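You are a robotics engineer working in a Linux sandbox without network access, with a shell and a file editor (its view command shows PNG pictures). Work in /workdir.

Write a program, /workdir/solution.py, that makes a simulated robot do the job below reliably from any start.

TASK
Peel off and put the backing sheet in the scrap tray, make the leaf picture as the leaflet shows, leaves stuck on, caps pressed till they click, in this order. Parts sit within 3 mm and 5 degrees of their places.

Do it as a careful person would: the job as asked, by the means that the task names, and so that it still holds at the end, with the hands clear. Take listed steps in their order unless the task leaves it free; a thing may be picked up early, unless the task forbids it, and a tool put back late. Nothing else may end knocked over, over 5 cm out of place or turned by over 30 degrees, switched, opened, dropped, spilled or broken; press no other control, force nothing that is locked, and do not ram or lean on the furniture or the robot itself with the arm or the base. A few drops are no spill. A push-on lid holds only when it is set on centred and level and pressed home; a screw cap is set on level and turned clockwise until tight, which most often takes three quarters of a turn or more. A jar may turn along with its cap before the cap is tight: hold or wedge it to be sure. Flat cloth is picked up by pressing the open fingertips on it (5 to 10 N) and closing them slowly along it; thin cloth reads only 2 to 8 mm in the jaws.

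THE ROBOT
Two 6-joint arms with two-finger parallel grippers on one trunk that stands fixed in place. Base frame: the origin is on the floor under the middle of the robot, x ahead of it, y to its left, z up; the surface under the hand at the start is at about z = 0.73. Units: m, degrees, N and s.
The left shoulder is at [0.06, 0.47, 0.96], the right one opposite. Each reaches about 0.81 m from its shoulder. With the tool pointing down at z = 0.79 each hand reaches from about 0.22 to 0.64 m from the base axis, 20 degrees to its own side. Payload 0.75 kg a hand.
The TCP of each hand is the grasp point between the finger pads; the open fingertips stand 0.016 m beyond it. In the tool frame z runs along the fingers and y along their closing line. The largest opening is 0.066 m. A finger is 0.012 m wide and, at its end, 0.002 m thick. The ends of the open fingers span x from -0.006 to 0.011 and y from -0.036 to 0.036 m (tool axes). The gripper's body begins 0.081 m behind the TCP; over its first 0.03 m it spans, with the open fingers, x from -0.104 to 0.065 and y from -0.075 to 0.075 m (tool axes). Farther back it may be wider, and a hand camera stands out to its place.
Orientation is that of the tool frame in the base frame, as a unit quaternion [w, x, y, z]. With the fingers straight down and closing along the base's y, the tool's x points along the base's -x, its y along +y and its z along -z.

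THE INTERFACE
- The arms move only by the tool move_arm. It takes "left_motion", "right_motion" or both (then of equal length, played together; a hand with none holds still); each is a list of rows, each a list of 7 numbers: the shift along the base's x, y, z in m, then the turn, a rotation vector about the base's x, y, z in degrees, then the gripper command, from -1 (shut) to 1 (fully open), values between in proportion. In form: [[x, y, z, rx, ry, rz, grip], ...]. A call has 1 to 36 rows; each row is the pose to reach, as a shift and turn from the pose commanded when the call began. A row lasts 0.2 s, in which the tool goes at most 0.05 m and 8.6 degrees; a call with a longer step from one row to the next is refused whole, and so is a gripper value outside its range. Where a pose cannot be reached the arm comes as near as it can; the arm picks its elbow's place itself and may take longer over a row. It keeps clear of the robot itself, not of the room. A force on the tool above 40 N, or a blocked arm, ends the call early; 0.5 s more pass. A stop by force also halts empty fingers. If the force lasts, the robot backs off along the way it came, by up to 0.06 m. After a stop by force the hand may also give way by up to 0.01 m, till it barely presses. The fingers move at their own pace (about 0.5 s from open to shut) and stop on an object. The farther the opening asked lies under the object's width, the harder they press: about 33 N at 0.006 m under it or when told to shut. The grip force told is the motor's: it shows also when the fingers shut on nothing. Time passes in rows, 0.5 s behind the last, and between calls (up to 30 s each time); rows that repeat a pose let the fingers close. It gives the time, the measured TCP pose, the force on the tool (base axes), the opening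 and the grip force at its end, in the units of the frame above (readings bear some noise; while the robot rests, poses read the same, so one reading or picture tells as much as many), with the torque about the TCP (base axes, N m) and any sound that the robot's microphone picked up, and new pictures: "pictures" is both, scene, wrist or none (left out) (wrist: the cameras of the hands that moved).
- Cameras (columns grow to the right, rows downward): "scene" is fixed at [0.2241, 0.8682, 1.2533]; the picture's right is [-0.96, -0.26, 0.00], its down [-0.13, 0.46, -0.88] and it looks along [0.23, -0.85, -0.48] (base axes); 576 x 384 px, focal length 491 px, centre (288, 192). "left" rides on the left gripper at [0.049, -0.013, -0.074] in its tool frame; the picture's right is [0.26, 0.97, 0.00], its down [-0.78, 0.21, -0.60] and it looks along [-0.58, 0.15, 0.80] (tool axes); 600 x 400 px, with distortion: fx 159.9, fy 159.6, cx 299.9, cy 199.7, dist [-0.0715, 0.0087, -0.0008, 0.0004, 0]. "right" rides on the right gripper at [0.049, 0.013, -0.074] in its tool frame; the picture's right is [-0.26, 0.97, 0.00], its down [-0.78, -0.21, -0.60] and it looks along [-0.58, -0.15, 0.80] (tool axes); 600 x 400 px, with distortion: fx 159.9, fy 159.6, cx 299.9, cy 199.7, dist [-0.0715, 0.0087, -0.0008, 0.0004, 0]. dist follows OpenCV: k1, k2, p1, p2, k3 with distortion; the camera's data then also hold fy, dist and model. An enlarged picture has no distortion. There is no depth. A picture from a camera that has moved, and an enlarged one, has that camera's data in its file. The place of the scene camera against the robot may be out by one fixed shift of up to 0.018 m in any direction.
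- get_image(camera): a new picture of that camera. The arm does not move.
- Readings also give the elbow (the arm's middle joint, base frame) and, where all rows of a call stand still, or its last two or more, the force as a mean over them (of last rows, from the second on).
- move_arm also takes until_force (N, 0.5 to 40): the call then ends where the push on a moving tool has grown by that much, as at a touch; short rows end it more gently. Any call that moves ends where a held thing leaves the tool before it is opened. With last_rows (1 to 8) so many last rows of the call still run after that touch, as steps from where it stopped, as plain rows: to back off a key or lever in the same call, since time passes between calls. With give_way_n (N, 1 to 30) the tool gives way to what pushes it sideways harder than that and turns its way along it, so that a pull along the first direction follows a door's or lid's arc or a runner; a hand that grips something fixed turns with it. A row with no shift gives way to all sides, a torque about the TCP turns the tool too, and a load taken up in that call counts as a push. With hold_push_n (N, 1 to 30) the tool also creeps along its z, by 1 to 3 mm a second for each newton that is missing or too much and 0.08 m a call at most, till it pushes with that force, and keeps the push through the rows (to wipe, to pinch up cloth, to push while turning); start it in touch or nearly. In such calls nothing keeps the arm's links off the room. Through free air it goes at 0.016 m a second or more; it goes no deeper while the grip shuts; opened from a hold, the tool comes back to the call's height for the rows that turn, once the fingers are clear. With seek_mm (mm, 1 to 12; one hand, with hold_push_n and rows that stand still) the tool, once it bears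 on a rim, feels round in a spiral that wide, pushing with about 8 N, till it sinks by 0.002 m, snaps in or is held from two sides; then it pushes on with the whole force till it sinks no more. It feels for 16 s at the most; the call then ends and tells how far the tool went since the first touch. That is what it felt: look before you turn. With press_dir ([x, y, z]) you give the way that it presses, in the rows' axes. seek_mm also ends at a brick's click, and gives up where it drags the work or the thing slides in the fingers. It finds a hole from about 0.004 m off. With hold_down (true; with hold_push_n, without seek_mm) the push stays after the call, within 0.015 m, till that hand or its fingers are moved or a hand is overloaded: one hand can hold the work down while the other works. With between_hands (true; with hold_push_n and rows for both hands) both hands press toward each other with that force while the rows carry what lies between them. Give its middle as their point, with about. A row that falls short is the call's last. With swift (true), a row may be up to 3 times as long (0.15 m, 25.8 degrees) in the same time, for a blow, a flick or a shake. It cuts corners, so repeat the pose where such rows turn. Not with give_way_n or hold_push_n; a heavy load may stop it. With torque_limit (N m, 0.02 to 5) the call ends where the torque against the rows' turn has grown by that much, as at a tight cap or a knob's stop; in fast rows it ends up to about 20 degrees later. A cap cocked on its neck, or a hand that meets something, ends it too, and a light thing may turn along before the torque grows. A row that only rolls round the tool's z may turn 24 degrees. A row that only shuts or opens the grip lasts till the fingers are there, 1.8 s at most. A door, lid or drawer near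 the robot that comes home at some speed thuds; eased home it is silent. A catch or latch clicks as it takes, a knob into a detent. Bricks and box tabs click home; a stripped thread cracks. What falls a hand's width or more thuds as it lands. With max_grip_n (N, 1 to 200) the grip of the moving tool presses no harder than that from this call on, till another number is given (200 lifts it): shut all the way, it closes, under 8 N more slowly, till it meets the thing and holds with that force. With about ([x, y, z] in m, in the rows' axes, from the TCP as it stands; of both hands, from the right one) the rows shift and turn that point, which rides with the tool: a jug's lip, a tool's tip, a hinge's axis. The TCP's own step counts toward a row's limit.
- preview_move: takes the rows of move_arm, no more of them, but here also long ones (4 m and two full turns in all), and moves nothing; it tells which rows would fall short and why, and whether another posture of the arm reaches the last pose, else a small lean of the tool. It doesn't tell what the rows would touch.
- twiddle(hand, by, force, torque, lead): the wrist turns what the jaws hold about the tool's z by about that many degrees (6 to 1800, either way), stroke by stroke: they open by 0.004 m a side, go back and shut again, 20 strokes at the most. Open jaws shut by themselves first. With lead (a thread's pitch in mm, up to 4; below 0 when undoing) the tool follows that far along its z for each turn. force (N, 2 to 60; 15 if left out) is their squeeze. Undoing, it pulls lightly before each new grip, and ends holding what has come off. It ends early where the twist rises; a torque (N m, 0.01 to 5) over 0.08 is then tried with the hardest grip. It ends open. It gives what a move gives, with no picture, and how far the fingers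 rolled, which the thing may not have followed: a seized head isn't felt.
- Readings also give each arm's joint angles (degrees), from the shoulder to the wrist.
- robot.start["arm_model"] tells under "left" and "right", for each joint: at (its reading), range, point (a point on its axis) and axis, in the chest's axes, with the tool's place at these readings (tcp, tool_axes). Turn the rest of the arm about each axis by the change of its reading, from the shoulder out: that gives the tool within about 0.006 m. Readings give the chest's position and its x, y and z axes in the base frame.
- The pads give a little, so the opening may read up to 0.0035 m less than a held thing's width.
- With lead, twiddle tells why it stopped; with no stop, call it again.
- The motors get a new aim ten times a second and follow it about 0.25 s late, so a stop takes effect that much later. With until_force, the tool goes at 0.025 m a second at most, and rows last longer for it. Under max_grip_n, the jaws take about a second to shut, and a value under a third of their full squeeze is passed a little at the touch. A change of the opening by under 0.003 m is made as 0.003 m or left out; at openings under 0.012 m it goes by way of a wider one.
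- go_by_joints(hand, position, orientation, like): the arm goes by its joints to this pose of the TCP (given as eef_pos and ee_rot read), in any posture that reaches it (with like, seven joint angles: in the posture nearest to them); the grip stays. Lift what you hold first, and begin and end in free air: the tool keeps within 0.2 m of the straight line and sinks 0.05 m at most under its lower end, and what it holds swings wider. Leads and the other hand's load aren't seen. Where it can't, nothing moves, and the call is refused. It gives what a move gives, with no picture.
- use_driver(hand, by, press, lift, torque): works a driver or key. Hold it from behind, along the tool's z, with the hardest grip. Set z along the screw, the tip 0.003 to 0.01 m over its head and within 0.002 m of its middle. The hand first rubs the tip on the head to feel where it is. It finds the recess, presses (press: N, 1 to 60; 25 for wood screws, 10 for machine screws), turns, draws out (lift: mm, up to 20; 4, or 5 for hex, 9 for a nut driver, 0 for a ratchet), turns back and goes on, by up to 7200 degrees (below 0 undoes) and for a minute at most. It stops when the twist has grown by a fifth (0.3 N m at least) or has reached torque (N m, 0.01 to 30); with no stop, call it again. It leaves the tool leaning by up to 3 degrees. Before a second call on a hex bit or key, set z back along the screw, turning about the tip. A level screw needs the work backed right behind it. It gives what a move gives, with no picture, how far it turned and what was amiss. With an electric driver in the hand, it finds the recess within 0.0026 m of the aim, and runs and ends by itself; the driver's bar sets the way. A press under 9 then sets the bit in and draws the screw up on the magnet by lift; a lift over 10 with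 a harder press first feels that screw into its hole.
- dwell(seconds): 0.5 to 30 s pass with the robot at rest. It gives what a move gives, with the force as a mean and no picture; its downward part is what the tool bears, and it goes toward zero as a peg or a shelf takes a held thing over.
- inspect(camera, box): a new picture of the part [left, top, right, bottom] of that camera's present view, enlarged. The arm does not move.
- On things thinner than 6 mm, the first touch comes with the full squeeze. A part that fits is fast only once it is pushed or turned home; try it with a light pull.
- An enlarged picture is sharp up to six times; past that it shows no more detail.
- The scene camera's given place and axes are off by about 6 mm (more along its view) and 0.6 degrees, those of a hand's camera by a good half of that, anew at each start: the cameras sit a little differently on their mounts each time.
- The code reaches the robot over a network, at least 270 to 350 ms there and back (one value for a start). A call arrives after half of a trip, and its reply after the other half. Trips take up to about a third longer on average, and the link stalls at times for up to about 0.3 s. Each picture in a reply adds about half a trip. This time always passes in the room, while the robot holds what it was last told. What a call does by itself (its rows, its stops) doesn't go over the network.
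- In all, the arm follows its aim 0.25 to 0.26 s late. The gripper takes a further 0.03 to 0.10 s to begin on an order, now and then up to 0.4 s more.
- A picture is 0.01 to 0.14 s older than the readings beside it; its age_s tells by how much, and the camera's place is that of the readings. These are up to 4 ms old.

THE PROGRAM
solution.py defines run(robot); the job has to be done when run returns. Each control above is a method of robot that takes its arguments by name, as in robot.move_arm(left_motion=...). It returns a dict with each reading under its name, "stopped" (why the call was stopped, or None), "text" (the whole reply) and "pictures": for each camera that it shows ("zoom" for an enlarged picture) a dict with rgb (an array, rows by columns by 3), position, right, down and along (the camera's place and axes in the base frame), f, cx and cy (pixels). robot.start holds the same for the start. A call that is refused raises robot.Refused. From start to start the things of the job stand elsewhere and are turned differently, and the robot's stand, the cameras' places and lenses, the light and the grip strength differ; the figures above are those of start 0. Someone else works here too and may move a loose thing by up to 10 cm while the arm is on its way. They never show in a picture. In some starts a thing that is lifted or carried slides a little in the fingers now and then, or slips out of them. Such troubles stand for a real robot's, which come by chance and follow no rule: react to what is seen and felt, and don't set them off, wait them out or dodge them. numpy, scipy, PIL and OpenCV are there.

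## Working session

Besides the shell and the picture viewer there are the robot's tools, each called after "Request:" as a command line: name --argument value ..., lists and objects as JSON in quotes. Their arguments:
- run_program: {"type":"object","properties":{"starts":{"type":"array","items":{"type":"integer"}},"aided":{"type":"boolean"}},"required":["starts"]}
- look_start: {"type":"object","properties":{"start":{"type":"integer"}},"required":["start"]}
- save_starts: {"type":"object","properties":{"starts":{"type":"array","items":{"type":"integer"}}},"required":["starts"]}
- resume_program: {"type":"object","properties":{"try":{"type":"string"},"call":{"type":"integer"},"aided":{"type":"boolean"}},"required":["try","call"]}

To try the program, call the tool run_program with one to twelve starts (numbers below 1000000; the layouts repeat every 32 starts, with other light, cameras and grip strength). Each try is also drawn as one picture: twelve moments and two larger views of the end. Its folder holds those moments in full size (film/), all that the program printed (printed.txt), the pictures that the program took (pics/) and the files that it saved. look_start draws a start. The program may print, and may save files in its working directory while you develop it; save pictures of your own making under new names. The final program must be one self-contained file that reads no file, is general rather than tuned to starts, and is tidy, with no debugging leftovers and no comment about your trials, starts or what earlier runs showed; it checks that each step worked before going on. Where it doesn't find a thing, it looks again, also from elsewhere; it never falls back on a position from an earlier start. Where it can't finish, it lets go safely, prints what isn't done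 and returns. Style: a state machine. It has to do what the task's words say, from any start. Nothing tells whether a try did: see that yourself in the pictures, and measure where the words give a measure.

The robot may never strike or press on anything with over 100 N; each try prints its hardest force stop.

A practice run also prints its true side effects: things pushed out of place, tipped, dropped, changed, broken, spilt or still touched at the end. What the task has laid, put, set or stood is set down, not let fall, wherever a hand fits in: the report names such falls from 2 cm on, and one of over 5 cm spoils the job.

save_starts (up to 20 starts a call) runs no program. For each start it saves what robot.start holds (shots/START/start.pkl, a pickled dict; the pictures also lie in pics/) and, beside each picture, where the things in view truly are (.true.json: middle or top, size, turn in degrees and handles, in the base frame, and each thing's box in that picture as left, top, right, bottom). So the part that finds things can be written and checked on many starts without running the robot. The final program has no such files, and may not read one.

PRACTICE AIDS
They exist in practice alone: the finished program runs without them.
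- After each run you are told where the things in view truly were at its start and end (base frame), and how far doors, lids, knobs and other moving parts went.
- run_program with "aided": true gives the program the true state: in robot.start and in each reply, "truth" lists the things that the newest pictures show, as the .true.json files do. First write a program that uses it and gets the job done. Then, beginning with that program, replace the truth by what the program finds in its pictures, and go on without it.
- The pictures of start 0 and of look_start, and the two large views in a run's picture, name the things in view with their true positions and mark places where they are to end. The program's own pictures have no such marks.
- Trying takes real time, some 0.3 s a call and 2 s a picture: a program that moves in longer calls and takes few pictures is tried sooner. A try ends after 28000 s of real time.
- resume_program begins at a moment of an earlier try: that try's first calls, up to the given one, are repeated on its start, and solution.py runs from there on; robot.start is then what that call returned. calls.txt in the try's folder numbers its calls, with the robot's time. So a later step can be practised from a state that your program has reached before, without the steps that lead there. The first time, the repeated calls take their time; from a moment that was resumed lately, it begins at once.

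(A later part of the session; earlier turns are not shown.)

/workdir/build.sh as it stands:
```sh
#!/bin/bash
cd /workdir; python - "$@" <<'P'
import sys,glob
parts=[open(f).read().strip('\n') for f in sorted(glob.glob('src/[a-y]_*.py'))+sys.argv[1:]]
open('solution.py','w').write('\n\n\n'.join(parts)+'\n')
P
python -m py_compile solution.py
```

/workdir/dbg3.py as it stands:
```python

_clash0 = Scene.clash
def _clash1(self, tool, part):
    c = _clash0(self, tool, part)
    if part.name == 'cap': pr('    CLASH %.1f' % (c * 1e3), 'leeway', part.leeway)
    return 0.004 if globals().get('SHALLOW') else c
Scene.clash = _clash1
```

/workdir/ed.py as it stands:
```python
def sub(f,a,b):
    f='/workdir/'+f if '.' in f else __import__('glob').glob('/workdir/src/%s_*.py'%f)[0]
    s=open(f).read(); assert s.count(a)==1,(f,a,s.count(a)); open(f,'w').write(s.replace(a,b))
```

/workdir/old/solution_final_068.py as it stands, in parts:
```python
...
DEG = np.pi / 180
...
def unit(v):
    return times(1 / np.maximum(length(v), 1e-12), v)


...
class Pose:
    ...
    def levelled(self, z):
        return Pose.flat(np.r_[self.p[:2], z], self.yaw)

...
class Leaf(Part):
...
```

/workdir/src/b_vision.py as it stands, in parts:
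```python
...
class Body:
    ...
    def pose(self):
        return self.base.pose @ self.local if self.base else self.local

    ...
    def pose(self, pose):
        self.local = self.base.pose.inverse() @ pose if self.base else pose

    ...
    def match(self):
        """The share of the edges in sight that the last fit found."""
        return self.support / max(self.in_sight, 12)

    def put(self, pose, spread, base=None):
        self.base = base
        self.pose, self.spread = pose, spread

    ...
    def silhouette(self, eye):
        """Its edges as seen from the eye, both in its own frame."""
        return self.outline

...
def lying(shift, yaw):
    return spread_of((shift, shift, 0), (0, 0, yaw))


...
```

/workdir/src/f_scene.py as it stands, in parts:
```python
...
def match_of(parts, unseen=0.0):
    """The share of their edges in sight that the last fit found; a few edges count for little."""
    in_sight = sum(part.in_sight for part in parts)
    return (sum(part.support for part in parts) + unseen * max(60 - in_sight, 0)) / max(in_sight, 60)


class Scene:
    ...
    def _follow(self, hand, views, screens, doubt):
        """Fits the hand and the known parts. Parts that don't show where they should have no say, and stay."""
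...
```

```bash
cd /workdir; cat src/i_job.py
```

```text
# ---------------------------------------------------------------- the job

PATIENCE = 11


class State(Enum):
    SURVEY = auto()
    PEEL = auto()
    LEAVES = auto()
    FRAME = auto()
    CAPS = auto()
    CENTRE = auto()
    CHECK = auto()
    END = auto()


class Job:
    """The state machine. Each state does one piece of work, checks it, and names the next state."""

    def __init__(self, robot):
        self.worker = Worker(robot)
        self.scene, self.planner = self.worker.scene, self.worker.planner
        self.state, self.tries = State.SURVEY, Counter()
        self.peeled, self.capped, self.faults = False, {}, ["final check"]

    def run(self):
        steps = {State.SURVEY: self.survey, State.PEEL: self.peel, State.LEAVES: self.lay_leaf,
                 State.FRAME: self.lay_frame, State.CAPS: self.press_cap, State.CENTRE: self.centre_panel,
                 State.CHECK: self.check}
        while self.state is not State.END:
            try:
                self.state = steps[self.state]()
            except Setback as setback:
                print(f"Setback: {setback}")
                self.state = self.recover()
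        self.safely(self.worker.park)
        print(f"Not done: {', '.join(self.left_to_do())}." if self.left_to_do() else "The leaf picture is finished.")

    def recover(self):
        """Backs off and tries again, now and then after a new look at everything. In the end it tidies up."""
        stage = (self.state, len(self.left_to_do()))
        self.tries[stage] += 1
        self.safely(self.worker.back_off)
        if self.tries[stage] <= PATIENCE:
            return State.SURVEY if self.tries[stage] % 4 == 0 else self.state
        if self.state is State.CHECK or not self.scene.frame.base:
            return State.END
        return State.CHECK if self.state is State.CENTRE else State.CENTRE

    @staticmethod
    def safely(action):
        for _ in range(3):
            try:
                return action()
            except Setback as setback:
                print(f"Setback: {setback}")

    def left_to_do(self):
        scene = self.scene
        parts = [scene.sheet] * (not self.peeled) + scene.loose([*scene.leaves, scene.frame, *scene.caps])
        return [part.name for part in parts] + self.faults

    def survey(self):
        worker, scene = self.worker, self.scene
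        large, leaves, caps = map(scene.loose, ([scene.tray, scene.frame], scene.leaves, scene.caps))
        for part in large + leaves + caps:
            scene.forget(part)
        for hand in worker.hands:
            hand.located = False
        worker.use(worker.right)
        for part in large:
            scene.find(worker.right, part, worker.right.wide, scene.mat.pose.p, 0.36)
        worker.sweep(large + leaves + caps, worker.regions(NEAR_REGIONS))
        for part in large + leaves:
            worker.require(part)
        return State.PEEL

    def peel(self):
        worker, scene, planner = self.worker, self.scene, self.planner
        sheet, tray = scene.sheet, scene.tray
        if self.peeled:
            return State.LEAVES
        worker.require(tray)
        worker.require(sheet)
        prising = partial(self._tab_costs, least=min(15 + 5 * self.tries[sheet], 30) * DEG)
        if sheet.base:
            worker.slide(planner.best_slide([lambda panels: prising(panels).min(-1), *self._layings()]))
        costs = prising(sheet.pose)
        worker.pick(sheet, Way(worker.right, sheet.holds[costs.argmin()], sheet.pose, None, costs.min()))
        self.tries[sheet] += 1
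        hand = worker.hand
        scene.loosen_panel(0.003, 2 * DEG)
        hand.move(hand.pose.raised(0.026 + sheet.droop))
        floor = Pose.flat(tray.pose.p - UP * tray.depth, wrap(tray.pose.yaw, tray.symmetry))
        tool = floor @ sheet.holds[self._tab_costs(floor).argmin()]
        hand.move(tool.raised(0.03 + sheet.droop))
        if not sheet.bluer_beside(scene.look(hand)[0]) or tray.match < 0.2:
            scene.forget(tray)
            raise Setback("the tray doesn't show under the backing sheet")
        hand.move(tool.raised(0.006 + sheet.droop))
        worker.sink(tool.raised(0.003), 2 * DEG)
        for gap in (0.004, 0.008, 0.012):
            hand.open_to(gap)
        worker.let_go()
        sheet.pose = floor
        wide = worker.view(floor.p, 0.24, 15 * DEG)[0]
        seen = all(scene.find(worker.hand, part, wide, floor.p, 0.15) for part in (tray, sheet))
        if not seen or not tray.contains(sheet.pose(CORNERS * sheet.half)).all():
            raise Setback("the backing sheet isn't in the tray")
        sheet.pose = sheet.nearest_to(floor)
        self.peeled = True
        return State.LEAVES

    def _tab_costs(self, poses, least=0.0):
        """The costs of the holds that lean at least this far off the tab. The tray stands by the right hand."""
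        sheet = self.scene.sheet
        strain = self.worker.right.strain(poses[..., None] @ sheet.holds)
        return Planner.cost(sheet, strain, 0) + IMPOSSIBLE * (sheet.leans - sheet.leans[0] < least - 1e-6)

    def lay_leaf(self):
        worker, scene, planner = self.worker, self.scene, self.planner
        leaves = scene.loose(scene.leaves)
        if not leaves:
            return State.FRAME
        leaf = leaves[0]
        worker.require(leaf)
        if self.misplacement(leaf) > 3:
            worker.slide(planner.best_slide(self._layings()))
        worker.set_down(worker.fetch(leaf, scene.panel, leaf.place))
        self.tries[leaf] += 1
        hand, over = worker.hand, worker.hand.pose
        self._check_leaf(leaf, min(0.47 + 0.06 * self.tries[leaf], 0.8))
        worker.use(hand)
        worker.travel(over)
        worker.look_at_panel(leaf.surroundings())
        self._stick(leaf)
        self._check_leaf(leaf, 0.9)
        leaf.put(leaf.pose, leaf.spread, scene.panel)
        return State.LEAVES

    def _layings(self):
        scene = self.scene
        return [partial(self.planner.laying, part) for part in scene.loose([*scene.leaves, scene.frame])
                if part in scene.known]

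    def misplacement(self, part):
        """How far the part is from its place, as a share of the 3 mm and 5 degrees allowed."""
        place = (self.scene.mat if part is self.scene.panel else self.scene.panel).pose @ part.place
        miss = part.nearest_to(place) - place
        return max(length(miss[:2]) / 0.003, length(miss[3:]) / (5 * DEG))

    def _check_leaf(self, leaf, allowance):
        """Looks at the leaf from near by, and measures it from above, where errors of height count for little."""
        worker, scene = self.worker, self.scene
        scene.note(leaf, leaf.pose.levelled(scene.panel.top + leaf.thick), lying(0.0015, 3 * DEG))
        worker.look_at_panel(leaf.surroundings())
        if leaf.match < 0.3:
            scene.forget(leaf)
            raise Setback(f"the {leaf.name} doesn't show at its place")
        leaf.loosen(lying(0.0015, 1 * DEG))
        scene.loosen_panel(0.001, 0.5 * DEG)
        worker.view(scene.panel.pose.p, 0.22, 20 * DEG, scene.panel.surroundings(), leaf.surroundings())
        if self.misplacement(leaf) > allowance:
            raise Setback(f"the {leaf.name} lies off its place")

    def _stick(self, leaf):
        """Presses the leaf onto the glue with the shut fingertips."""
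        hand = self.worker.hand
        hand.open_to(0)
        top = pads_at(leaf.pose.p, heading_of(hand.pose), tilt_of(hand.pose), 0.0001)
        hand.move(top.raised(0.005))
        hand.settle(top.raised(0.003), across=0.002, height=0.0015, angle=3 * DEG)
        hand.press(top.raised(-0.0005), FINGER_TIP, 12)
        hand.link.call("dwell", seconds=1.5)
        hand.relax()
        hand.move(top.raised(0.025))
        hand.open_to(OPENING)

    def lay_frame(self):
        worker, scene, frame = self.worker, self.scene, self.scene.frame
        if frame.base:
            return State.CAPS
        worker.require(frame)
        worker.slide(self.planner.best_slide(self._layings()))
        target = worker.fetch(frame, scene.panel, frame.place)
        hand = worker.hand
        worker.look_at_held(target)
        hand.move(worker.over(target, Pin.height + 0.005))
        worker.thread(target, Pin.height)
        worker.let_go()
        hand.open_to(OPENING)
        scene.note(frame, target.pose, spread_of(0.001, 1 * DEG), scene.panel)
        scene.look(hand, frame.surroundings())
        miss = frame.pose - target.pose
        if frame.match < 0.35 or np.abs(miss[:3]).max() > 0.0025 or length(miss[3:]) > 2 * DEG:
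            scene.forget(frame)
            frame.put(frame.pose, spread_of())
            raise Setback("the frame doesn't sit on the panel")
        frame.put(frame.pose.levelled(target.pose.p[2]), lying(0.0004, 0.3 * DEG), scene.panel)
        return State.CAPS

    def press_cap(self):
        worker, scene, planner = self.worker, self.scene, self.planner
        if not scene.loose(scene.caps):
            return State.CENTRE
        if not any(cap in scene.known for cap in scene.loose(scene.caps)):
            worker.require(scene.loose(scene.caps)[0])
        caps = [cap for cap in scene.loose(scene.caps) if cap in scene.known]
        for cap in caps:
            if cap.pose.lean > 15 * DEG:
                self.tries[cap] += 1
                if self.tries[cap] > PATIENCE:
                    raise Setback("a cap won't stand upright")
                worker.shift(cap, planner.righting(cap))
                return State.CAPS
        cap, pin, slide = planner.next_cap(caps, [pin for pin in scene.pins if pin not in self.capped])
        worker.slide(slide)
        target = worker.fetch(cap, pin, pin.seat)
        hand, depth = worker.hand, Pin.height - Frame.thick
        hand.move(worker.over(target, depth + 0.005).shifted(0.012 * along(heading_of(hand.pose))))
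        worker.look_at_panel(pin.surroundings(0.012))
        hand.move(worker.over(target, depth + 0.005))
        clicks = worker.link.clicks
        seated = worker.thread(target, depth)
        for force in (18, 26, 33):
            if worker.link.clicks == clicks and hand.miss(seated, hand.hold.p)[2] < 0.0027:
                hand.press(seated, hand.hold.p, force)
        if worker.link.clicks == clicks:
            raise Setback("the cap doesn't click")
        scene.loosen_panel(0.002, 1 * DEG)
        worker.let_go()
        scene.note(cap, target.pose, lying(0.0003, 0), scene.panel)
        self.capped[pin] = cap
        worker.look_at_panel(cap.surroundings(0.012))
        return State.CAPS

    def centre_panel(self):
        """Slides the finished picture back to the middle of the mat."""
        worker, scene = self.worker, self.scene
        middle = scene.mat.pose @ scene.panel.place
        worker.view(scene.mat.pose.p, 0.24, 20 * DEG, scene.mat.surroundings())
        miss = scene.panel.pose(CORNERS * PIN_AT) - middle(CORNERS * PIN_AT)
        if length(miss).max() < 0.0013 + 0.0003 * self.tries[scene.panel] or self.tries[scene.panel] > 4:
            return State.CHECK
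        worker.slide(self.planner.best_slide([partial(self.planner.drag, scene.frame, goal=middle)]))
        worker.drag(scene.frame, middle, exactly=True)
        self.tries[scene.panel] += 1
        return State.CENTRE

    def check(self):
        """Measures the finished picture; what lies under the pressed caps can only be reported."""
        scene = self.scene
        self.worker.look_at_panel(scene.panel.surroundings())
        self.faults = [f"{part.name} at its place" for part in (scene.panel, *scene.leaves, scene.frame)
                       if self.misplacement(part) > 1]
        return State.END


def run(robot):
    Job(robot).run()
```

```bash
cd /workdir; cat ed.py; python - <<'P'
from ed import sub
sub('f', '''    def loosen_panel(self, shift, yaw):''', '''    def panel_match(self, unseen=0.0):
        """How well the panel and its riders match. Seen at a flat angle, leaves hardly show inside the frame."""
        witnesses = [part for part in self.on_panel if self.frame.base and part not in self.leaves]
        return max(match_of(self.on_panel, unseen), 0.8 * match_of(witnesses))

    def loosen_panel(self, shift, yaw):''')
sub('f', '''        elif match_of(self.on_panel, unseen=1) < 0.4:
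            yield lambda: 0.85 * self._follow(hand, views, screens, 0.2) * (match_of(self.on_panel) > 0.45)''',
'''        elif self.panel_match(unseen=1) < 0.4:
            yield lambda: 0.85 * self._follow(hand, views, screens, 0.2) * (self.panel_match() > 0.45)''')
sub('f', '''        if match_of(riders, unseen=0.7) > 0.3:''', '''        if self.panel_match(unseen=0.7) > 0.3:''')
sub('f', '''            return match_of(riders)
''', '''            return self.panel_match()
''')
P
cat > dbg4.py <<'P'
RESUME = ('069_start278', 681)
P
./build.sh dbg.py dbg3.py dbg4.py; ls runs | tail -5; ls runs/069_start278 | head -40
```

```text
def sub(f,a,b):
    f='/workdir/'+f if '.' in f else __import__('glob').glob('/workdir/src/%s_*.py'%f)[0]
    s=open(f).read(); assert s.count(a)==1,(f,a,s.count(a)); open(f,'w').write(s.replace(a,b))
068_start282
068_start283
068_start284
068_start285
069_start278
calls.txt
film
film.png
out.txt
pics
printed.txt
solution.py
state_0039.pkl
state_0103.pkl
state_0157.pkl
state_0214.pkl
state_0233.pkl
state_0293.pkl
state_0350.pkl
state_0393.pkl
state_0463.pkl
state_0520.pkl
state_0563.pkl
state_0635.pkl
state_0681.pkl
state_0716.pkl
state_0764.pkl
state_0828.pkl
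state_0865.pkl
views.pkl
```

Request:
resume_program --try "069_start278" --call 681

```text
start 278: the program ran to its end; ended at 1172 s after 164 calls; force stops 0; side effects: none; picture: runs/070_start278/film.png
truly, at the start (base frame, m): backing sheet middle [0.51, 0.122, 0.761], turned -90.0 degrees; scrap tray top [0.51, -0.123, 0.743], turned -90.0 degrees; inked leaf middle [0.34, 0.167, 0.75], turned -102.0 degrees; inked leaf middle [0.34, 0.257, 0.75], turned -75.0 degrees; inked leaf middle [0.34, -0.013, 0.75], turned -82.0 degrees; inked leaf middle [0.34, 0.077, 0.75], turned -110.0 degrees; window frame middle [0.51, 0.372, 0.743], turned -88.0 degrees; corner cap middle [0.296, 0.396, 0.745], turned -67.0 degrees; corner cap middle [0.262, 0.379, 0.736], turned 6.0 degrees; corner cap middle [0.384, -0.134, 0.745], turned -118.0 degrees; corner cap middle [0.365, -0.219, 0.745], turned 19.0 degrees; scrap tray middle [0.51, -0.123, 0.749], turned -90.0 degrees; picture work board middle [0.45, 0.122, 0.738], turned -90.0 degrees; foil panel middle [0.51, 0.122, 0.751], turned -90.0 degrees
truly, at the end (base frame, m): backing sheet middle [0.508, -0.126, 0.758], turned -90.0 degrees; scrap tray top [0.511, -0.124, 0.743], turned -90.0 degrees; inked leaf middle [0.552, 0.163, 0.749], turned -65.0 degrees; inked leaf middle [0.55, 0.082, 0.749], turned -116.0 degrees; inked leaf middle [0.469, 0.164, 0.749], turned -50.0 degrees; inked leaf middle [0.468, 0.083, 0.749], turned -125.0 degrees; window frame middle [0.509, 0.122, 0.75], turned -90.0 degrees; corner cap middle [0.593, 0.205, 0.76], turned -177.0 degrees; corner cap middle [0.427, 0.206, 0.76], turned -29.0 degrees; corner cap middle [0.592, 0.039, 0.76],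 turned -8.0 degrees; corner cap middle [0.426, 0.04, 0.76], turned -1.0 degrees; leaf pane middle [0.446, 0.608, 0.739], turned 0.0 degrees; leaf pane middle [0.443, 0.692, 0.739], turned -94.0 degrees; leaf pane middle [0.551, 0.597, 0.739], turned 144.0 degrees; picture work board middle [0.45, 0.122, 0.738], turned -90.0 degrees; scrap tray middle [0.511, -0.124, 0.749], turned -90.0 degrees
Setback: the panel doesn't show where it was
The leaf picture is finished.
```

```bash
cd /workdir; cut -c1-210 runs/070_start278/out.txt | grep -v nudge | head -120
```

```text
resumed 936.9 937.4
PRESS_CAP c681 tNone 
  REACH_FOR c681 tNone cap right cost 0.63 tilt 42>42 head -50>54 to [  45. -132.   20.] y58 l0
      look 1 r [-2.   2.5 -1.   0.3  0.3  0.3] cap0.68/81 scr0.40/94 bac0.77/36 
    find cap 0.73/53 [-127. -256.    5.] y5 l0 0.6s
    CLASH 0.0 leeway 0.004
      look 3 r [-0.2  0.8  0.5  0.   0.1  0.1] scr0.41/88 cap0.62/83 
      look 5 r [-0.6  0.5  0.2  0.   0.1  0.2] scr0.42/81 cap0.61/84 
    picked gap 0.0136 [ 0.7 -0.   1.  -0.  -0.6 -0. ]
      look 7 r [ 1.1 -4.2 -3.1 -0.5 -0.3 -0.2] pin0.30/22 scr0.60/64 bac0.97/28 gre0.16/64 ora0.03/45 fra0.67/55 cap0.94/18 H[-0.  -0.1 -0.3 -0.   1.2  0. ]
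      look 9 r [-0.3 -0.5 -2.6 -0.3 -0.3 -0. ] pin0.45/10 scr0.67/64 bac0.88/32 gre0.19/61 ora0.14/47 pur0.42/33 fra0.24/55 cap0.73/27 H[ 0.2 -0.1 -1.3 -0.  -1.3  0. ]
!! Setback: the panel doesn't show where it was
  BACK_OFF c715 t986.8 
    sink 2 [-1.2 -1.   3.8 -0.2 -0.1 -0.6] [ 0.1  0.1  0.7  1.1  0.4 -1.1]
PRESS_CAP c724 t1004.4 
      look 11 r [ 0.7 -1.2 -1.5 -0.1 -0.1 -0.1] mat0.93/33 scr0.68/188 bac0.76/166 fra0.80/49 
    find cap 0.89/52 [-127. -256.    5.] y5 l0 2.3s
  REACH_FOR c730 t1011.9 cap right cost 0.63 tilt 42>42 head -50>54 to [  45. -132.   20.] y58 l0
      look 13 r [-1.3  1.8  2.4  0.6  0.3 -0. ] scr0.46/101 bac0.75/41 cap0.71/82 
    find cap 0.74/53 [-128. -255.    5.] y5 l0 0.6s
    CLASH 0.0 leeway 0.004
      look 15 r [-0.1  0.6  0.1  0.2 -0.2  0. ] scr0.38/89 cap0.67/86 
      look 17 r [-0.6  0.5  0.2  0.1 -0.2 -0.1] scr0.37/81 cap0.62/81 
    picked gap 0.0136 [-0.3 -0.   1.  -0.1 -0.3 -0.1]
      look 19 r [-0.3 -1.3 -2.8 -0.2  0.1  0.2] pin0.27/23 scr0.56/62 bac0.98/27 gre0.25/69 ora0.21/50 fra0.69/57 cap0.99/16 H[-0.2 -0.1 -0.2 -0.   1.4  0. ]
      look 21 r [ 0.3  0.1 -0.8 -0.1 -0.2  0.1] pin0.45/22 scr0.71/63 bac0.92/33 gre0.21/62 ora0.16/44 pur0.20/36 fra0.35/56 cap0.58/25 H[-0.2 -0.  -0.2 -0.   1.6  0. ]
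      look 23 r [-0.4  0.1 -0.  -0.   0.1  0.1] pin0.31/22 scr0.73/64 bac0.94/33 gre0.24/65 ora0.15/47 pur0.19/34 fra0.57/61 cap0.70/25 H[-0.1  0.  -0.1 -0.   1.7  0. ]
      look 25 r [ 0.2  0.7  0.7  0.2 -0.1 -0. ] pin0.34/22 scr0.72/64 bac0.96/33 gre0.19/65 ora0.13/47 pur0.25/35 fra0.62/60 cap0.70/25 H[-0.2 -0.  -0.2 -0.   1.8  0. ]
    sink 12 [-0.3  1.1 12.1 -0.2  0.2  0.4] [1.3 0.5 1.6 0.7 0.4 0.1]
     press 18 [-0.1 -1.5  0.6 -0.1 -0.2  0.1] [7.7, 6.0, 8.5]
   REPLY 796 1100.4 ['heard: snap']
     press 26 [ 0.3 -1.4 -1.5 -0.3  0.  -0.1] [0.6, 0.6, 27.9]
      look 27 r [-0.3  0.5 -1.1 -0.   0.3  0.5] mat0.91/47 scr0.47/68 bac0.94/30 red0.33/28 gre0.29/74 ora0.15/50 pur0.28/35 fra0.76/69 cap0.63/49 
PRESS_CAP c801 t1105.8 
CENTRE_PANEL c801 t1105.8 
      look 29 l [ 0.1  0.2  0.1 -0.   0.4  0.2] mat0.89/199 scr0.91/55 bac0.90/74 red0.25/151 gre0.69/175 ora0.45/153 pur0.59/58 fra0.92/106 
  REACH_FOR c807 t1119.4 frame left cost 0.11 tilt 12>12 head -6>-5 to [ 1. -0. 14.] y0 l0
      look 31 l [-0.3 -0.4  0.3  0.1  0.1  0.1] mat0.97/97 scr0.79/48 bac0.96/104 red0.22/32 ora0.61/183 pur0.71/181 fra0.90/147 cap0.77/54 
      look 33 l [-1.  -0.4 -0.4 -0.1  0.   0.1] mat0.97/62 scr0.56/29 bac0.99/46 red0.15/34 ora0.63/191 pur0.72/159 fra0.93/91 cap0.75/27 
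      look 35 l [ 0.   0.1 -0.6  0.1 -0.  -0.1] mat0.95/41 bac0.97/29 red0.11/28 ora0.61/188 pur0.67/176 fra0.95/90 cap0.72/33 
      before fingers 0 believed [-40.  -43.1   0.    0.    0.   -1.8] hand [469.6  69.4 765.1] 
      after fingers [ 0.   0.3 -0.1  0.  -0.   0. ] 0.0109 
      before fingers 0.022 believed [-0.6  0.3  0.   0.   0.   0.1] hand [508.8 112.3 765.4] 
      after fingers [-0.  -0.1  0.1 -0.   0.  -0. ] 0.0221 
      look 36 l [-0.8 -0.2  1.   0.   0.1  0.1] mat0.91/78 scr0.88/62 bac0.98/69 red0.18/28 gre0.82/30 ora0.62/81 pur0.74/80 fra0.97/86 
  SLID [-0.3  0.3  0.   0.   0.  -0.1] 
CENTRE_PANEL c838 t1160.6 
      look 38 l [-0.4  0.8  0.2  0.1  0.2 -0. ] mat0.91/300 scr0.82/128 bac0.92/88 red0.29/121 gre0.70/147 ora0.48/174 pur0.66/164 fra0.96/117 cap0.76/27 
CHECK c842 t1165.0 
      look 40 l [ 0.1  0.5  0.2  0.   0.  -0.1] mat0.92/287 scr0.83/126 bac0.90/84 red0.26/123 gre0.66/146 ora0.48/169 pur0.70/167 fra0.96/117 cap0.78/26 
    placed panel 0.11 [-0.3  0.1 -0.2]
    placed red leaf 0.21 [0.6 0.  0. ]
    placed green leaf 0.19 [-0.3  0.5 -0.5]
    placed orange leaf 0.14 [0.3 0.3 0.1]
    placed purple leaf 0.38 [-0.8  0.8  0.3]
    placed frame 0.28 [-0.6 -0.6  0. ]
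!! The leaf picture is finished.
END t 1171.9 calls 845 real 167 cpu 15
```

```bash
cd /workdir; python - <<'P'
from ed import sub
sub('f', '''    def panel_match(self, unseen=0.0):
        """How well the panel and its riders match. Seen at a flat angle, leaves hardly show inside the frame."""
        witnesses = [part for part in self.on_panel if self.frame.base and part not in self.leaves]
        return max(match_of(self.on_panel, unseen), 0.8 * match_of(witnesses))

''', '')
sub('f', '''        elif self.panel_match(unseen=1) < 0.4:
            yield lambda: 0.85 * self._follow(hand, views, screens, 0.2) * (self.panel_match() > 0.45)''',
'''        elif match_of(self.on_panel, unseen=1) < 0.4:
            yield lambda: 0.85 * self._follow(hand, views, screens, 0.2) * (match_of(self.on_panel) > 0.45)''')
sub('f', '''        if self.panel_match(unseen=0.7) > 0.3:''', '''        if match_of(riders, unseen=0.7) > 0.3:''')
sub('f', '''            return self.panel_match()
''', '''            return match_of(riders)
''')
sub('d', '''    half, thick, wall, symmetry, speck, cell = 0.03, 0.006, 0.003, 2 * np.pi, 0.004, 0.0002
''', '''    half, thick, wall, symmetry, speck, cell, framed = 0.03, 0.006, 0.003, 2 * np.pi, 0.004, 0.0002, False
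''')
sub('d', '''    @property
    def underside(self):
        """It is thinner toward its rim."""''', '''    def silhouette(self, eye):
        """Inside the frame, its outline is lost at a flat angle."""
        return self.outline[:0] if self.framed and unit(eye)[2] < np.sin(30 * DEG) else super().silhouette(eye)

    @property
    def underside(self):
        """It is thinner toward its rim."""''')
sub('i', '''        frame.put(frame.pose.levelled(target.pose.p[2]), lying(0.0004, 0.3 * DEG), scene.panel)
''', '''        frame.put(frame.pose.levelled(target.pose.p[2]), lying(0.0004, 0.3 * DEG), scene.panel)
        for leaf in scene.leaves:
            leaf.framed = True
''')
P
cat > dbg4.py <<'P'
RESUME = ('069_start278', 681)
Leaf.framed = True
P
./build.sh dbg.py dbg3.py dbg4.py; diff <(cat src/*.py) <(cat old/solution_final_068.py) | grep -v '^[0-9]' | grep -v '^> $' | grep -v '^---'; cat src/b_vision.py
```

```text
<     half, thick, wall, symmetry, speck, cell, framed = 0.03, 0.006, 0.003, 2 * np.pi, 0.004, 0.0002, False
>     half, thick, wall, symmetry, speck, cell = 0.03, 0.006, 0.003, 2 * np.pi, 0.004, 0.0002
<     def silhouette(self, eye):
<         """Inside the frame, its outline is lost at a flat angle."""
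<         return self.outline[:0] if self.framed and unit(eye)[2] < np.sin(30 * DEG) else super().silhouette(eye)
< 
<         for leaf in scene.leaves:
<             leaf.framed = True
# ---------------------------------------------------------------- pictures

def disc(radius):
    return cv2.getStructuringElement(cv2.MORPH_ELLIPSE, (2 * radius + 1,) * 2)


class View:
    """One picture with its lens; pose is the camera's (x right, y down, z along).

    Colours have a fourth channel, blue against red, which shadows leave alone."""

    def __init__(self, picture):
        rgb = picture["rgb"].astype(np.float32)
        self.colour = np.dstack([rgb, np.minimum(150 * (rgb[..., 2] + 6) / (rgb[..., 0] + 6), 255)])
        self.focal = np.array([picture["f"], picture.get("fy", picture["f"])], float)
        self.centre = np.array([picture["cx"], picture["cy"]], float) - 0.5
        self.dist = np.array(picture.get("dist", np.zeros(5)), float)
        self.size = np.array(rgb.shape[1::-1])
        u, _, v = np.linalg.svd(np.array([picture["right"], picture["down"], picture["along"]]).T)
        self.pose = self.told = Pose(picture["position"], u @ v)
        self.hidden = np.zeros(rgb.shape[:2], np.uint8)

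    def project(self, points):
        local = (points - self.pose.p) @ self.pose.R
        z = np.maximum(local[..., 2], np.maximum(length(local[..., :2]) / 3.2, 1e-6))
        x, y = local[..., 0] / z, local[..., 1] / z
        k1, k2, p1, p2, k3 = self.dist
        r2 = x * x + y * y
        k = 1 + r2 * (k1 + r2 * (k2 + r2 * k3))
        return np.stack([x * k + 2 * p1 * x * y + p2 * (r2 + 2 * x * x),
                         y * k + 2 * p2 * x * y + p1 * (r2 + 2 * y * y)], -1) * self.focal + self.centre

    def shows(self, pixels, margin=3):
        inside = np.all((pixels >= margin) & (pixels <= self.size - 1 - margin), axis=-1)
        at = np.clip(pixels, 0, self.size - 1).astype(int)
        return inside & (self.hidden[at[..., 1], at[..., 0]] == 0)

    def sample(self, pixels, speck=0):
        """Colours at a grid of pixels, with light specks up to this many pixels wide taken out."""
        brush = disc(min(int(speck / 2), 15))
        at = pixels.astype(np.float32)
        return cv2.remap(cv2.morphologyEx(self.colour, cv2.MORPH_OPEN, brush), at[..., 0], at[..., 1],
                         cv2.INTER_LINEAR, borderMode=cv2.BORDER_REPLICATE)

    def from_above(self, centre, half, cell):
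        """A level square of points round the centre, their colours, and which of them are in sight."""
        run = np.arange(-half, half, cell)
        points = centre + lattice(run, run)
        pixels = self.project(points)
        return points, self.sample(pixels), self.shows(pixels)

    def hide(self, corners, margin=0.002):
        """Masks the convex body with these corners."""
        shares = np.linspace(0, 1, 7)[:, None, None, None]
        pixels = self.project(corners[:, None] * shares + corners * (1 - shares)).reshape(-1, 2)
        hull = cv2.convexHull(np.clip(pixels, -3000, 3000).astype(np.int32))
        cv2.fillConvexPoly(self.hidden, hull, 1)
        width = 2 * margin * self.focal[0] / max(length(corners - self.pose.p).mean(), 0.08)
        cv2.polylines(self.hidden, [hull], True, 1, max(1, int(width)))


class Edges:
    """Points on a body's edges, with their direction and outward side."""

    def __init__(self, points, tangents, outward):
        self.points = np.reshape(points, (-1, 3))
        self.tangents, self.outward = (np.broadcast_to(a, self.points.shape) for a in (tangents, outward))

    @staticmethod
    def joined(pieces):
        return Edges(*map(np.vstack, zip(*((e.points, e.tangents, e.outward) for e in pieces))))

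    def __len__(self):
        return len(self.points)

    def __getitem__(self, keep):
        return Edges(self.points[keep], self.tangents[keep], self.outward[keep])

    def placed(self, pose):
        return Edges(pose(self.points), self.tangents @ pose.R.T, self.outward @ pose.R.T)


class Body:
    """Something with a pose to be fitted; spread holds the twists (columns) of one standard deviation.

    It may ride on a base. Its colour, weighted by a row of contrast, grows outward across its edges.
    Light markings on it are up to speck wide."""

    half, speck = 0.1, 0.0
    contrast = np.array([[0.4, 0.4, 0.2, 0.0]])

    def __init__(self, pose=None, spread=np.zeros((6, 0)), outline=None):
        self.base, self.local, self.spread, self.outline = None, pose, spread, outline
        self.support, self.in_sight = 0.0, 0

    @property
    def pose(self):
        return self.base.pose @ self.local if self.base else self.local

    @pose.setter
    def pose(self, pose):
        self.local = self.base.pose.inverse() @ pose if self.base else pose

    @property
    def match(self):
        """The share of the edges in sight that the last fit found."""
        return self.support / max(self.in_sight, 12)

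    def put(self, pose, spread, base=None):
        self.base = base
        self.pose, self.spread = pose, spread

    def loosen(self, spread):
        axes, sizes, _ = np.linalg.svd(np.hstack([self.spread, spread]), full_matrices=False)
        self.spread = (axes * sizes)[:, sizes > 1e-7]

    def silhouette(self, eye):
        """Its edges as seen from the eye, both in its own frame."""
        return self.outline

    def covers(self, points, eye):
        """Which of the points it hides from the eye."""
        return np.zeros(len(points), bool)

    def edges_in(self, view, others=()):
        """The edges that show in the view, no more than one to a few pixels."""
        edges = self.silhouette(self.pose.inverse()(view.pose.p)).placed(self.pose)
        pixels = view.project(edges.points)
        large = self.half * view.focal[0] > 8 * length(self.pose.p - view.pose.p)
        apart = np.isin(np.arange(len(edges)), np.unique(pixels // 3 @ [1, 10000], return_index=True)[1])
        edges = edges[view.shows(pixels) & apart & large]
        for other in others:
            if other is not self and len(edges):
                edges = edges[~other.covers(edges.points, view.pose.p)]
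        return edges


def spread_of(shift=0.0, angle=0.0):
    """Spread with independent shifts along and turns about the outer axes."""
    sigma = np.r_[np.broadcast_to(shift, 3), np.broadcast_to(angle, 3)]
    return np.diag(sigma)[:, sigma > 0]


def lying(shift, yaw):
    return spread_of((shift, shift, 0), (0, 0, yaw))


def edge_candidates(view, pixels, normals, contrast, reach, speck):
    """The four best steps in colour along each normal: their offsets (pixels) and strengths (0 to 1)."""
    offsets = np.arange(-reach - 3, reach + 3.01, 0.5)
    line = pixels[:, None] + offsets[:, None] * normals[:, None]
    aside = 1.2 * np.c_[-normals[:, 1], normals[:, 0]][:, None]
    colours = sum(np.split(view.sample(np.vstack([line - aside, line, line + aside]), speck), 3)) / 3
    slope = 6 * gaussian_filter1d(colours, 1.8, axis=1, order=1)
    step = (slope @ contrast.T).max(-1)
    strength = (slope / (gaussian_filter1d(colours, 3.0, axis=1) + 12) @ contrast.T).max(-1)[:, 6:-6]
    before, here, after = step[:, 5:-7], step[:, 6:-6], step[:, 7:-5]
    peak = (here >= before) & (here > after) & (here > 4) & view.shows(line[:, 6:-6], 1)
    where = offsets[6:-6] + 0.25 * (before - after) / np.minimum(before - 2 * here + after, -1e-6)
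    strength = np.where(peak & (strength > 0.08), strength, 0)
    best = np.argsort(-strength, axis=1)[:, :4]
    strength = np.take_along_axis(strength, best, 1)
    return np.take_along_axis(where, best, 1), np.minimum(strength / np.maximum(0.3, 0.6 * strength[:, :1]), 1)


def fit_edges(views, bodies, carrier=None, screens=(), tries=16):
    """Moves the bodies, and the carrier of the cameras, till their edges lie on those in the views.

    Their poses and spreads are the prior and become the result; screens only hide. Returns the coordinates
    of the carrier's correction along its prior spread, and their covariance."""
    carrier = carrier or Body(Pose())
    everyone = [carrier] + sorted(bodies, key=lambda body: body.base is not None)
    priors = [body.local for body in everyone]
    mounts = [carrier.pose.inverse() @ view.pose for view in views]
    ends = np.cumsum([0] + [body.spread.shape[1] for body in everyone])
    slots = {body: slice(a, b) for body, a, b in zip(everyone, ends, ends[1:])}
    z, covariance = np.zeros(ends[-1]), np.eye(ends[-1])
    rng = np.random.default_rng(0)

    def measure(view, body, edges, narrowing):
        pixels = view.project(edges.points)
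        per_metre = np.stack([view.project(edges.points + 1e-5 * e) - pixels for e in np.eye(3)], -1) / 1e-5
        normals = unit(turned(per_metre, edges.tangents))[:, ::-1] * [1, -1]
        normals *= np.sign((normals * turned(per_metre, edges.outward)).sum(1) + 1e-12)[:, None]
        pull = np.einsum("ni,nij->nj", normals, per_metre)
        rows = np.zeros((len(edges), len(z)))
        for mover, sign in ((carrier, -1), (body, 1), (body.base, 1)):
            if mover in slots:
                rows[:, slots[mover]] = sign * np.c_[pull, np.cross(edges.points - mover.pose.p, pull)] @ mover.spread
        reach = np.clip(2.5 * narrowing * length(rows), 3, 70)
        where, strength = edge_candidates(view, pixels, normals, body.contrast, int(reach.max()),
                                          body.speck * np.median(length(pull)))
        grain = np.maximum(np.clip(view.focal[0] / 700, 0.7, 1.3), length(pull) * (0.0002 + body.speck / 10))
        owner = np.full(len(edges), everyone.index(body))
        return rows, where, strength * (np.abs(where) <= reach[:, None]), reach, grain, owner

    def descend(step):
        for share in (1 / 3, 1 / 4, 1 / 6, 1 / 9, 1 / 14, 1 / 24, 0, 0):
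            scale = np.maximum(reach * share, grain)
            fits = strength / (1 + ((where - (rows @ step)[:, None]) / scale[:, None]) ** 2) ** 2
            weighted = rows.T * (fits.max(1) / scale ** 2 / 2)
            information = weighted @ rows + np.eye(len(z))
            step = np.linalg.solve(information, weighted @ where[np.arange(len(rows)), fits.argmax(1)] - z)
        return fits.max(1).sum() - 0.5 * (z + step) @ (z + step), step, information, fits.max(1)

    for body in bodies:
        body.support, body.in_sight = 0.0, 0
    for narrowing in (1.0, 0.25, 0.0):
        seen = [(view, body, body.edges_in(view, [*bodies, *screens])) for view in views for body in bodies]
        found = [measure(view, body, edges, narrowing) for view, body, edges in seen if len(edges)]
        if not found:
            break
        rows, where, strength, reach, grain, owner = map(np.concatenate, zip(*found))
        starts = [0 * z] + [0.9 * rng.normal(size=len(z)) for _ in range(tries * (narrowing == 1))]
        _, step, information, fits = max(map(descend, starts), key=lambda result: result[0])
        z, covariance = z + step, np.linalg.inv(information)
        for index, (body, prior) in enumerate(zip(everyone, priors)):
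            body.local = prior
            body.pose = body.pose.moved(body.spread @ z[slots[body]])
            body.support, body.in_sight = fits[owner == index].sum(), (owner == index).sum()
        for view, mount in zip(views, mounts):
            view.pose = carrier.pose @ mount
    for body, slot in slots.items():
        body.spread = body.spread @ np.linalg.cholesky(covariance[slot, slot])
    return z[slots[carrier]], covariance[slots[carrier], slots[carrier]]


def peaks(scores, width, least, count):
    """Indices of the highest local maxima."""
    tops = np.argwhere((scores == maximum_filter(scores, width)) & (scores > least))
    return sorted(map(tuple, tops), key=lambda index: -scores[index])[:count]


def search(view, bodies, centre, half, count=3):
    """The likeliest poses, near the centre and on its level, of flat bodies that lie on top of each other."""
    cell, border = bodies[0].half / 28, 42
    points, colours, seen = view.from_above(centre, half + border * cell, cell)
    colours = gaussian_filter(colours, (0.8, 0.8, 0))
    yaws = np.arange(0, bodies[0].symmetry, 5 * DEG)
    size = len(points) - 2 * border
    scores = np.zeros((len(yaws), size, size), np.float32)
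    for body in bodies:
        slopes = np.stack(np.gradient(colours, axis=(0, 1))) / (colours + 12) @ body.contrast.T
        steepness = np.hypot(*slopes) + 1e-6
        weight = np.minimum(steepness / 0.1, 1) * seen[..., None]
        responses = [gaussian_filter(maximum_filter((weight * np.maximum(
            np.tensordot(along(way)[:2], slopes, 1) / steepness, 0) ** 6).max(-1), 2), 0.7)
            for way in np.arange(24) * 15 * DEG]
        outline = body.outline[::len(body.outline) // 120 + 1]
        for score, yaw in zip(scores, yaws):
            edges = outline.placed(Pose.flat(0 * UP, yaw))
            ways = np.round(bearing(edges.outward) / (15 * DEG)).astype(int) % 24
            for way, (i, j) in zip(ways, np.round(edges.points[:, :2] / cell).astype(int) + border):
                score += responses[way][i:i + size, j:j + size] / len(edges) / len(bodies)
    return [Pose.flat(points[i + border, j + border], wrap(yaws[k], bodies[0].symmetry))
            for k, i, j in peaks(scores, (5, 15, 15), 0.2, count)]
```

Request:
resume_program --try "069_start278" --call 681

```text
start 278: the program ran to its end; ended at 1147 s after 152 calls; force stops 0; side effects: none; picture: runs/071_start278/film.png
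truly, at the start (base frame, m): backing sheet middle [0.51, 0.122, 0.761], turned -90.0 degrees; scrap tray top [0.51, -0.123, 0.743], turned -90.0 degrees; inked leaf middle [0.34, 0.167, 0.75], turned -102.0 degrees; inked leaf middle [0.34, 0.257, 0.75], turned -75.0 degrees; inked leaf middle [0.34, -0.013, 0.75], turned -82.0 degrees; inked leaf middle [0.34, 0.077, 0.75], turned -110.0 degrees; window frame middle [0.51, 0.372, 0.743], turned -88.0 degrees; corner cap middle [0.296, 0.396, 0.745], turned -67.0 degrees; corner cap middle [0.262, 0.379, 0.736], turned 6.0 degrees; corner cap middle [0.384, -0.134, 0.745], turned -118.0 degrees; corner cap middle [0.365, -0.219, 0.745], turned 19.0 degrees; scrap tray middle [0.51, -0.123, 0.749], turned -90.0 degrees; picture work board middle [0.45, 0.122, 0.738], turned -90.0 degrees; foil panel middle [0.51, 0.122, 0.751], turned -90.0 degrees
truly, at the end (base frame, m): backing sheet middle [0.507, -0.126, 0.758], turned -90.0 degrees; scrap tray top [0.51, -0.123, 0.743], turned -90.0 degrees; inked leaf middle [0.553, 0.162, 0.749], turned -65.0 degrees; inked leaf middle [0.55, 0.081, 0.749], turned -116.0 degrees; inked leaf middle [0.469, 0.163, 0.749], turned -50.0 degrees; inked leaf middle [0.468, 0.082, 0.749], turned -125.0 degrees; window frame middle [0.511, 0.122, 0.75], turned -90.0 degrees; corner cap middle [0.593, 0.204, 0.76], turned -177.0 degrees; corner cap middle [0.427, 0.205, 0.76], turned -29.0 degrees; corner cap middle [0.592, 0.038, 0.76], turned -11.0 degrees; corner cap middle [0.426, 0.039, 0.76], turned -1.0 degrees; leaf pane middle [0.446, 0.608, 0.739], turned 0.0 degrees; leaf pane middle [0.443, 0.692, 0.739], turned -94.0 degrees; leaf pane middle [0.551, 0.597, 0.739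], turned 144.0 degrees; picture work board middle [0.45, 0.122, 0.738], turned -90.0 degrees; scrap tray middle [0.51, -0.123, 0.749], turned -90.0 degrees
The leaf picture is finished.
```

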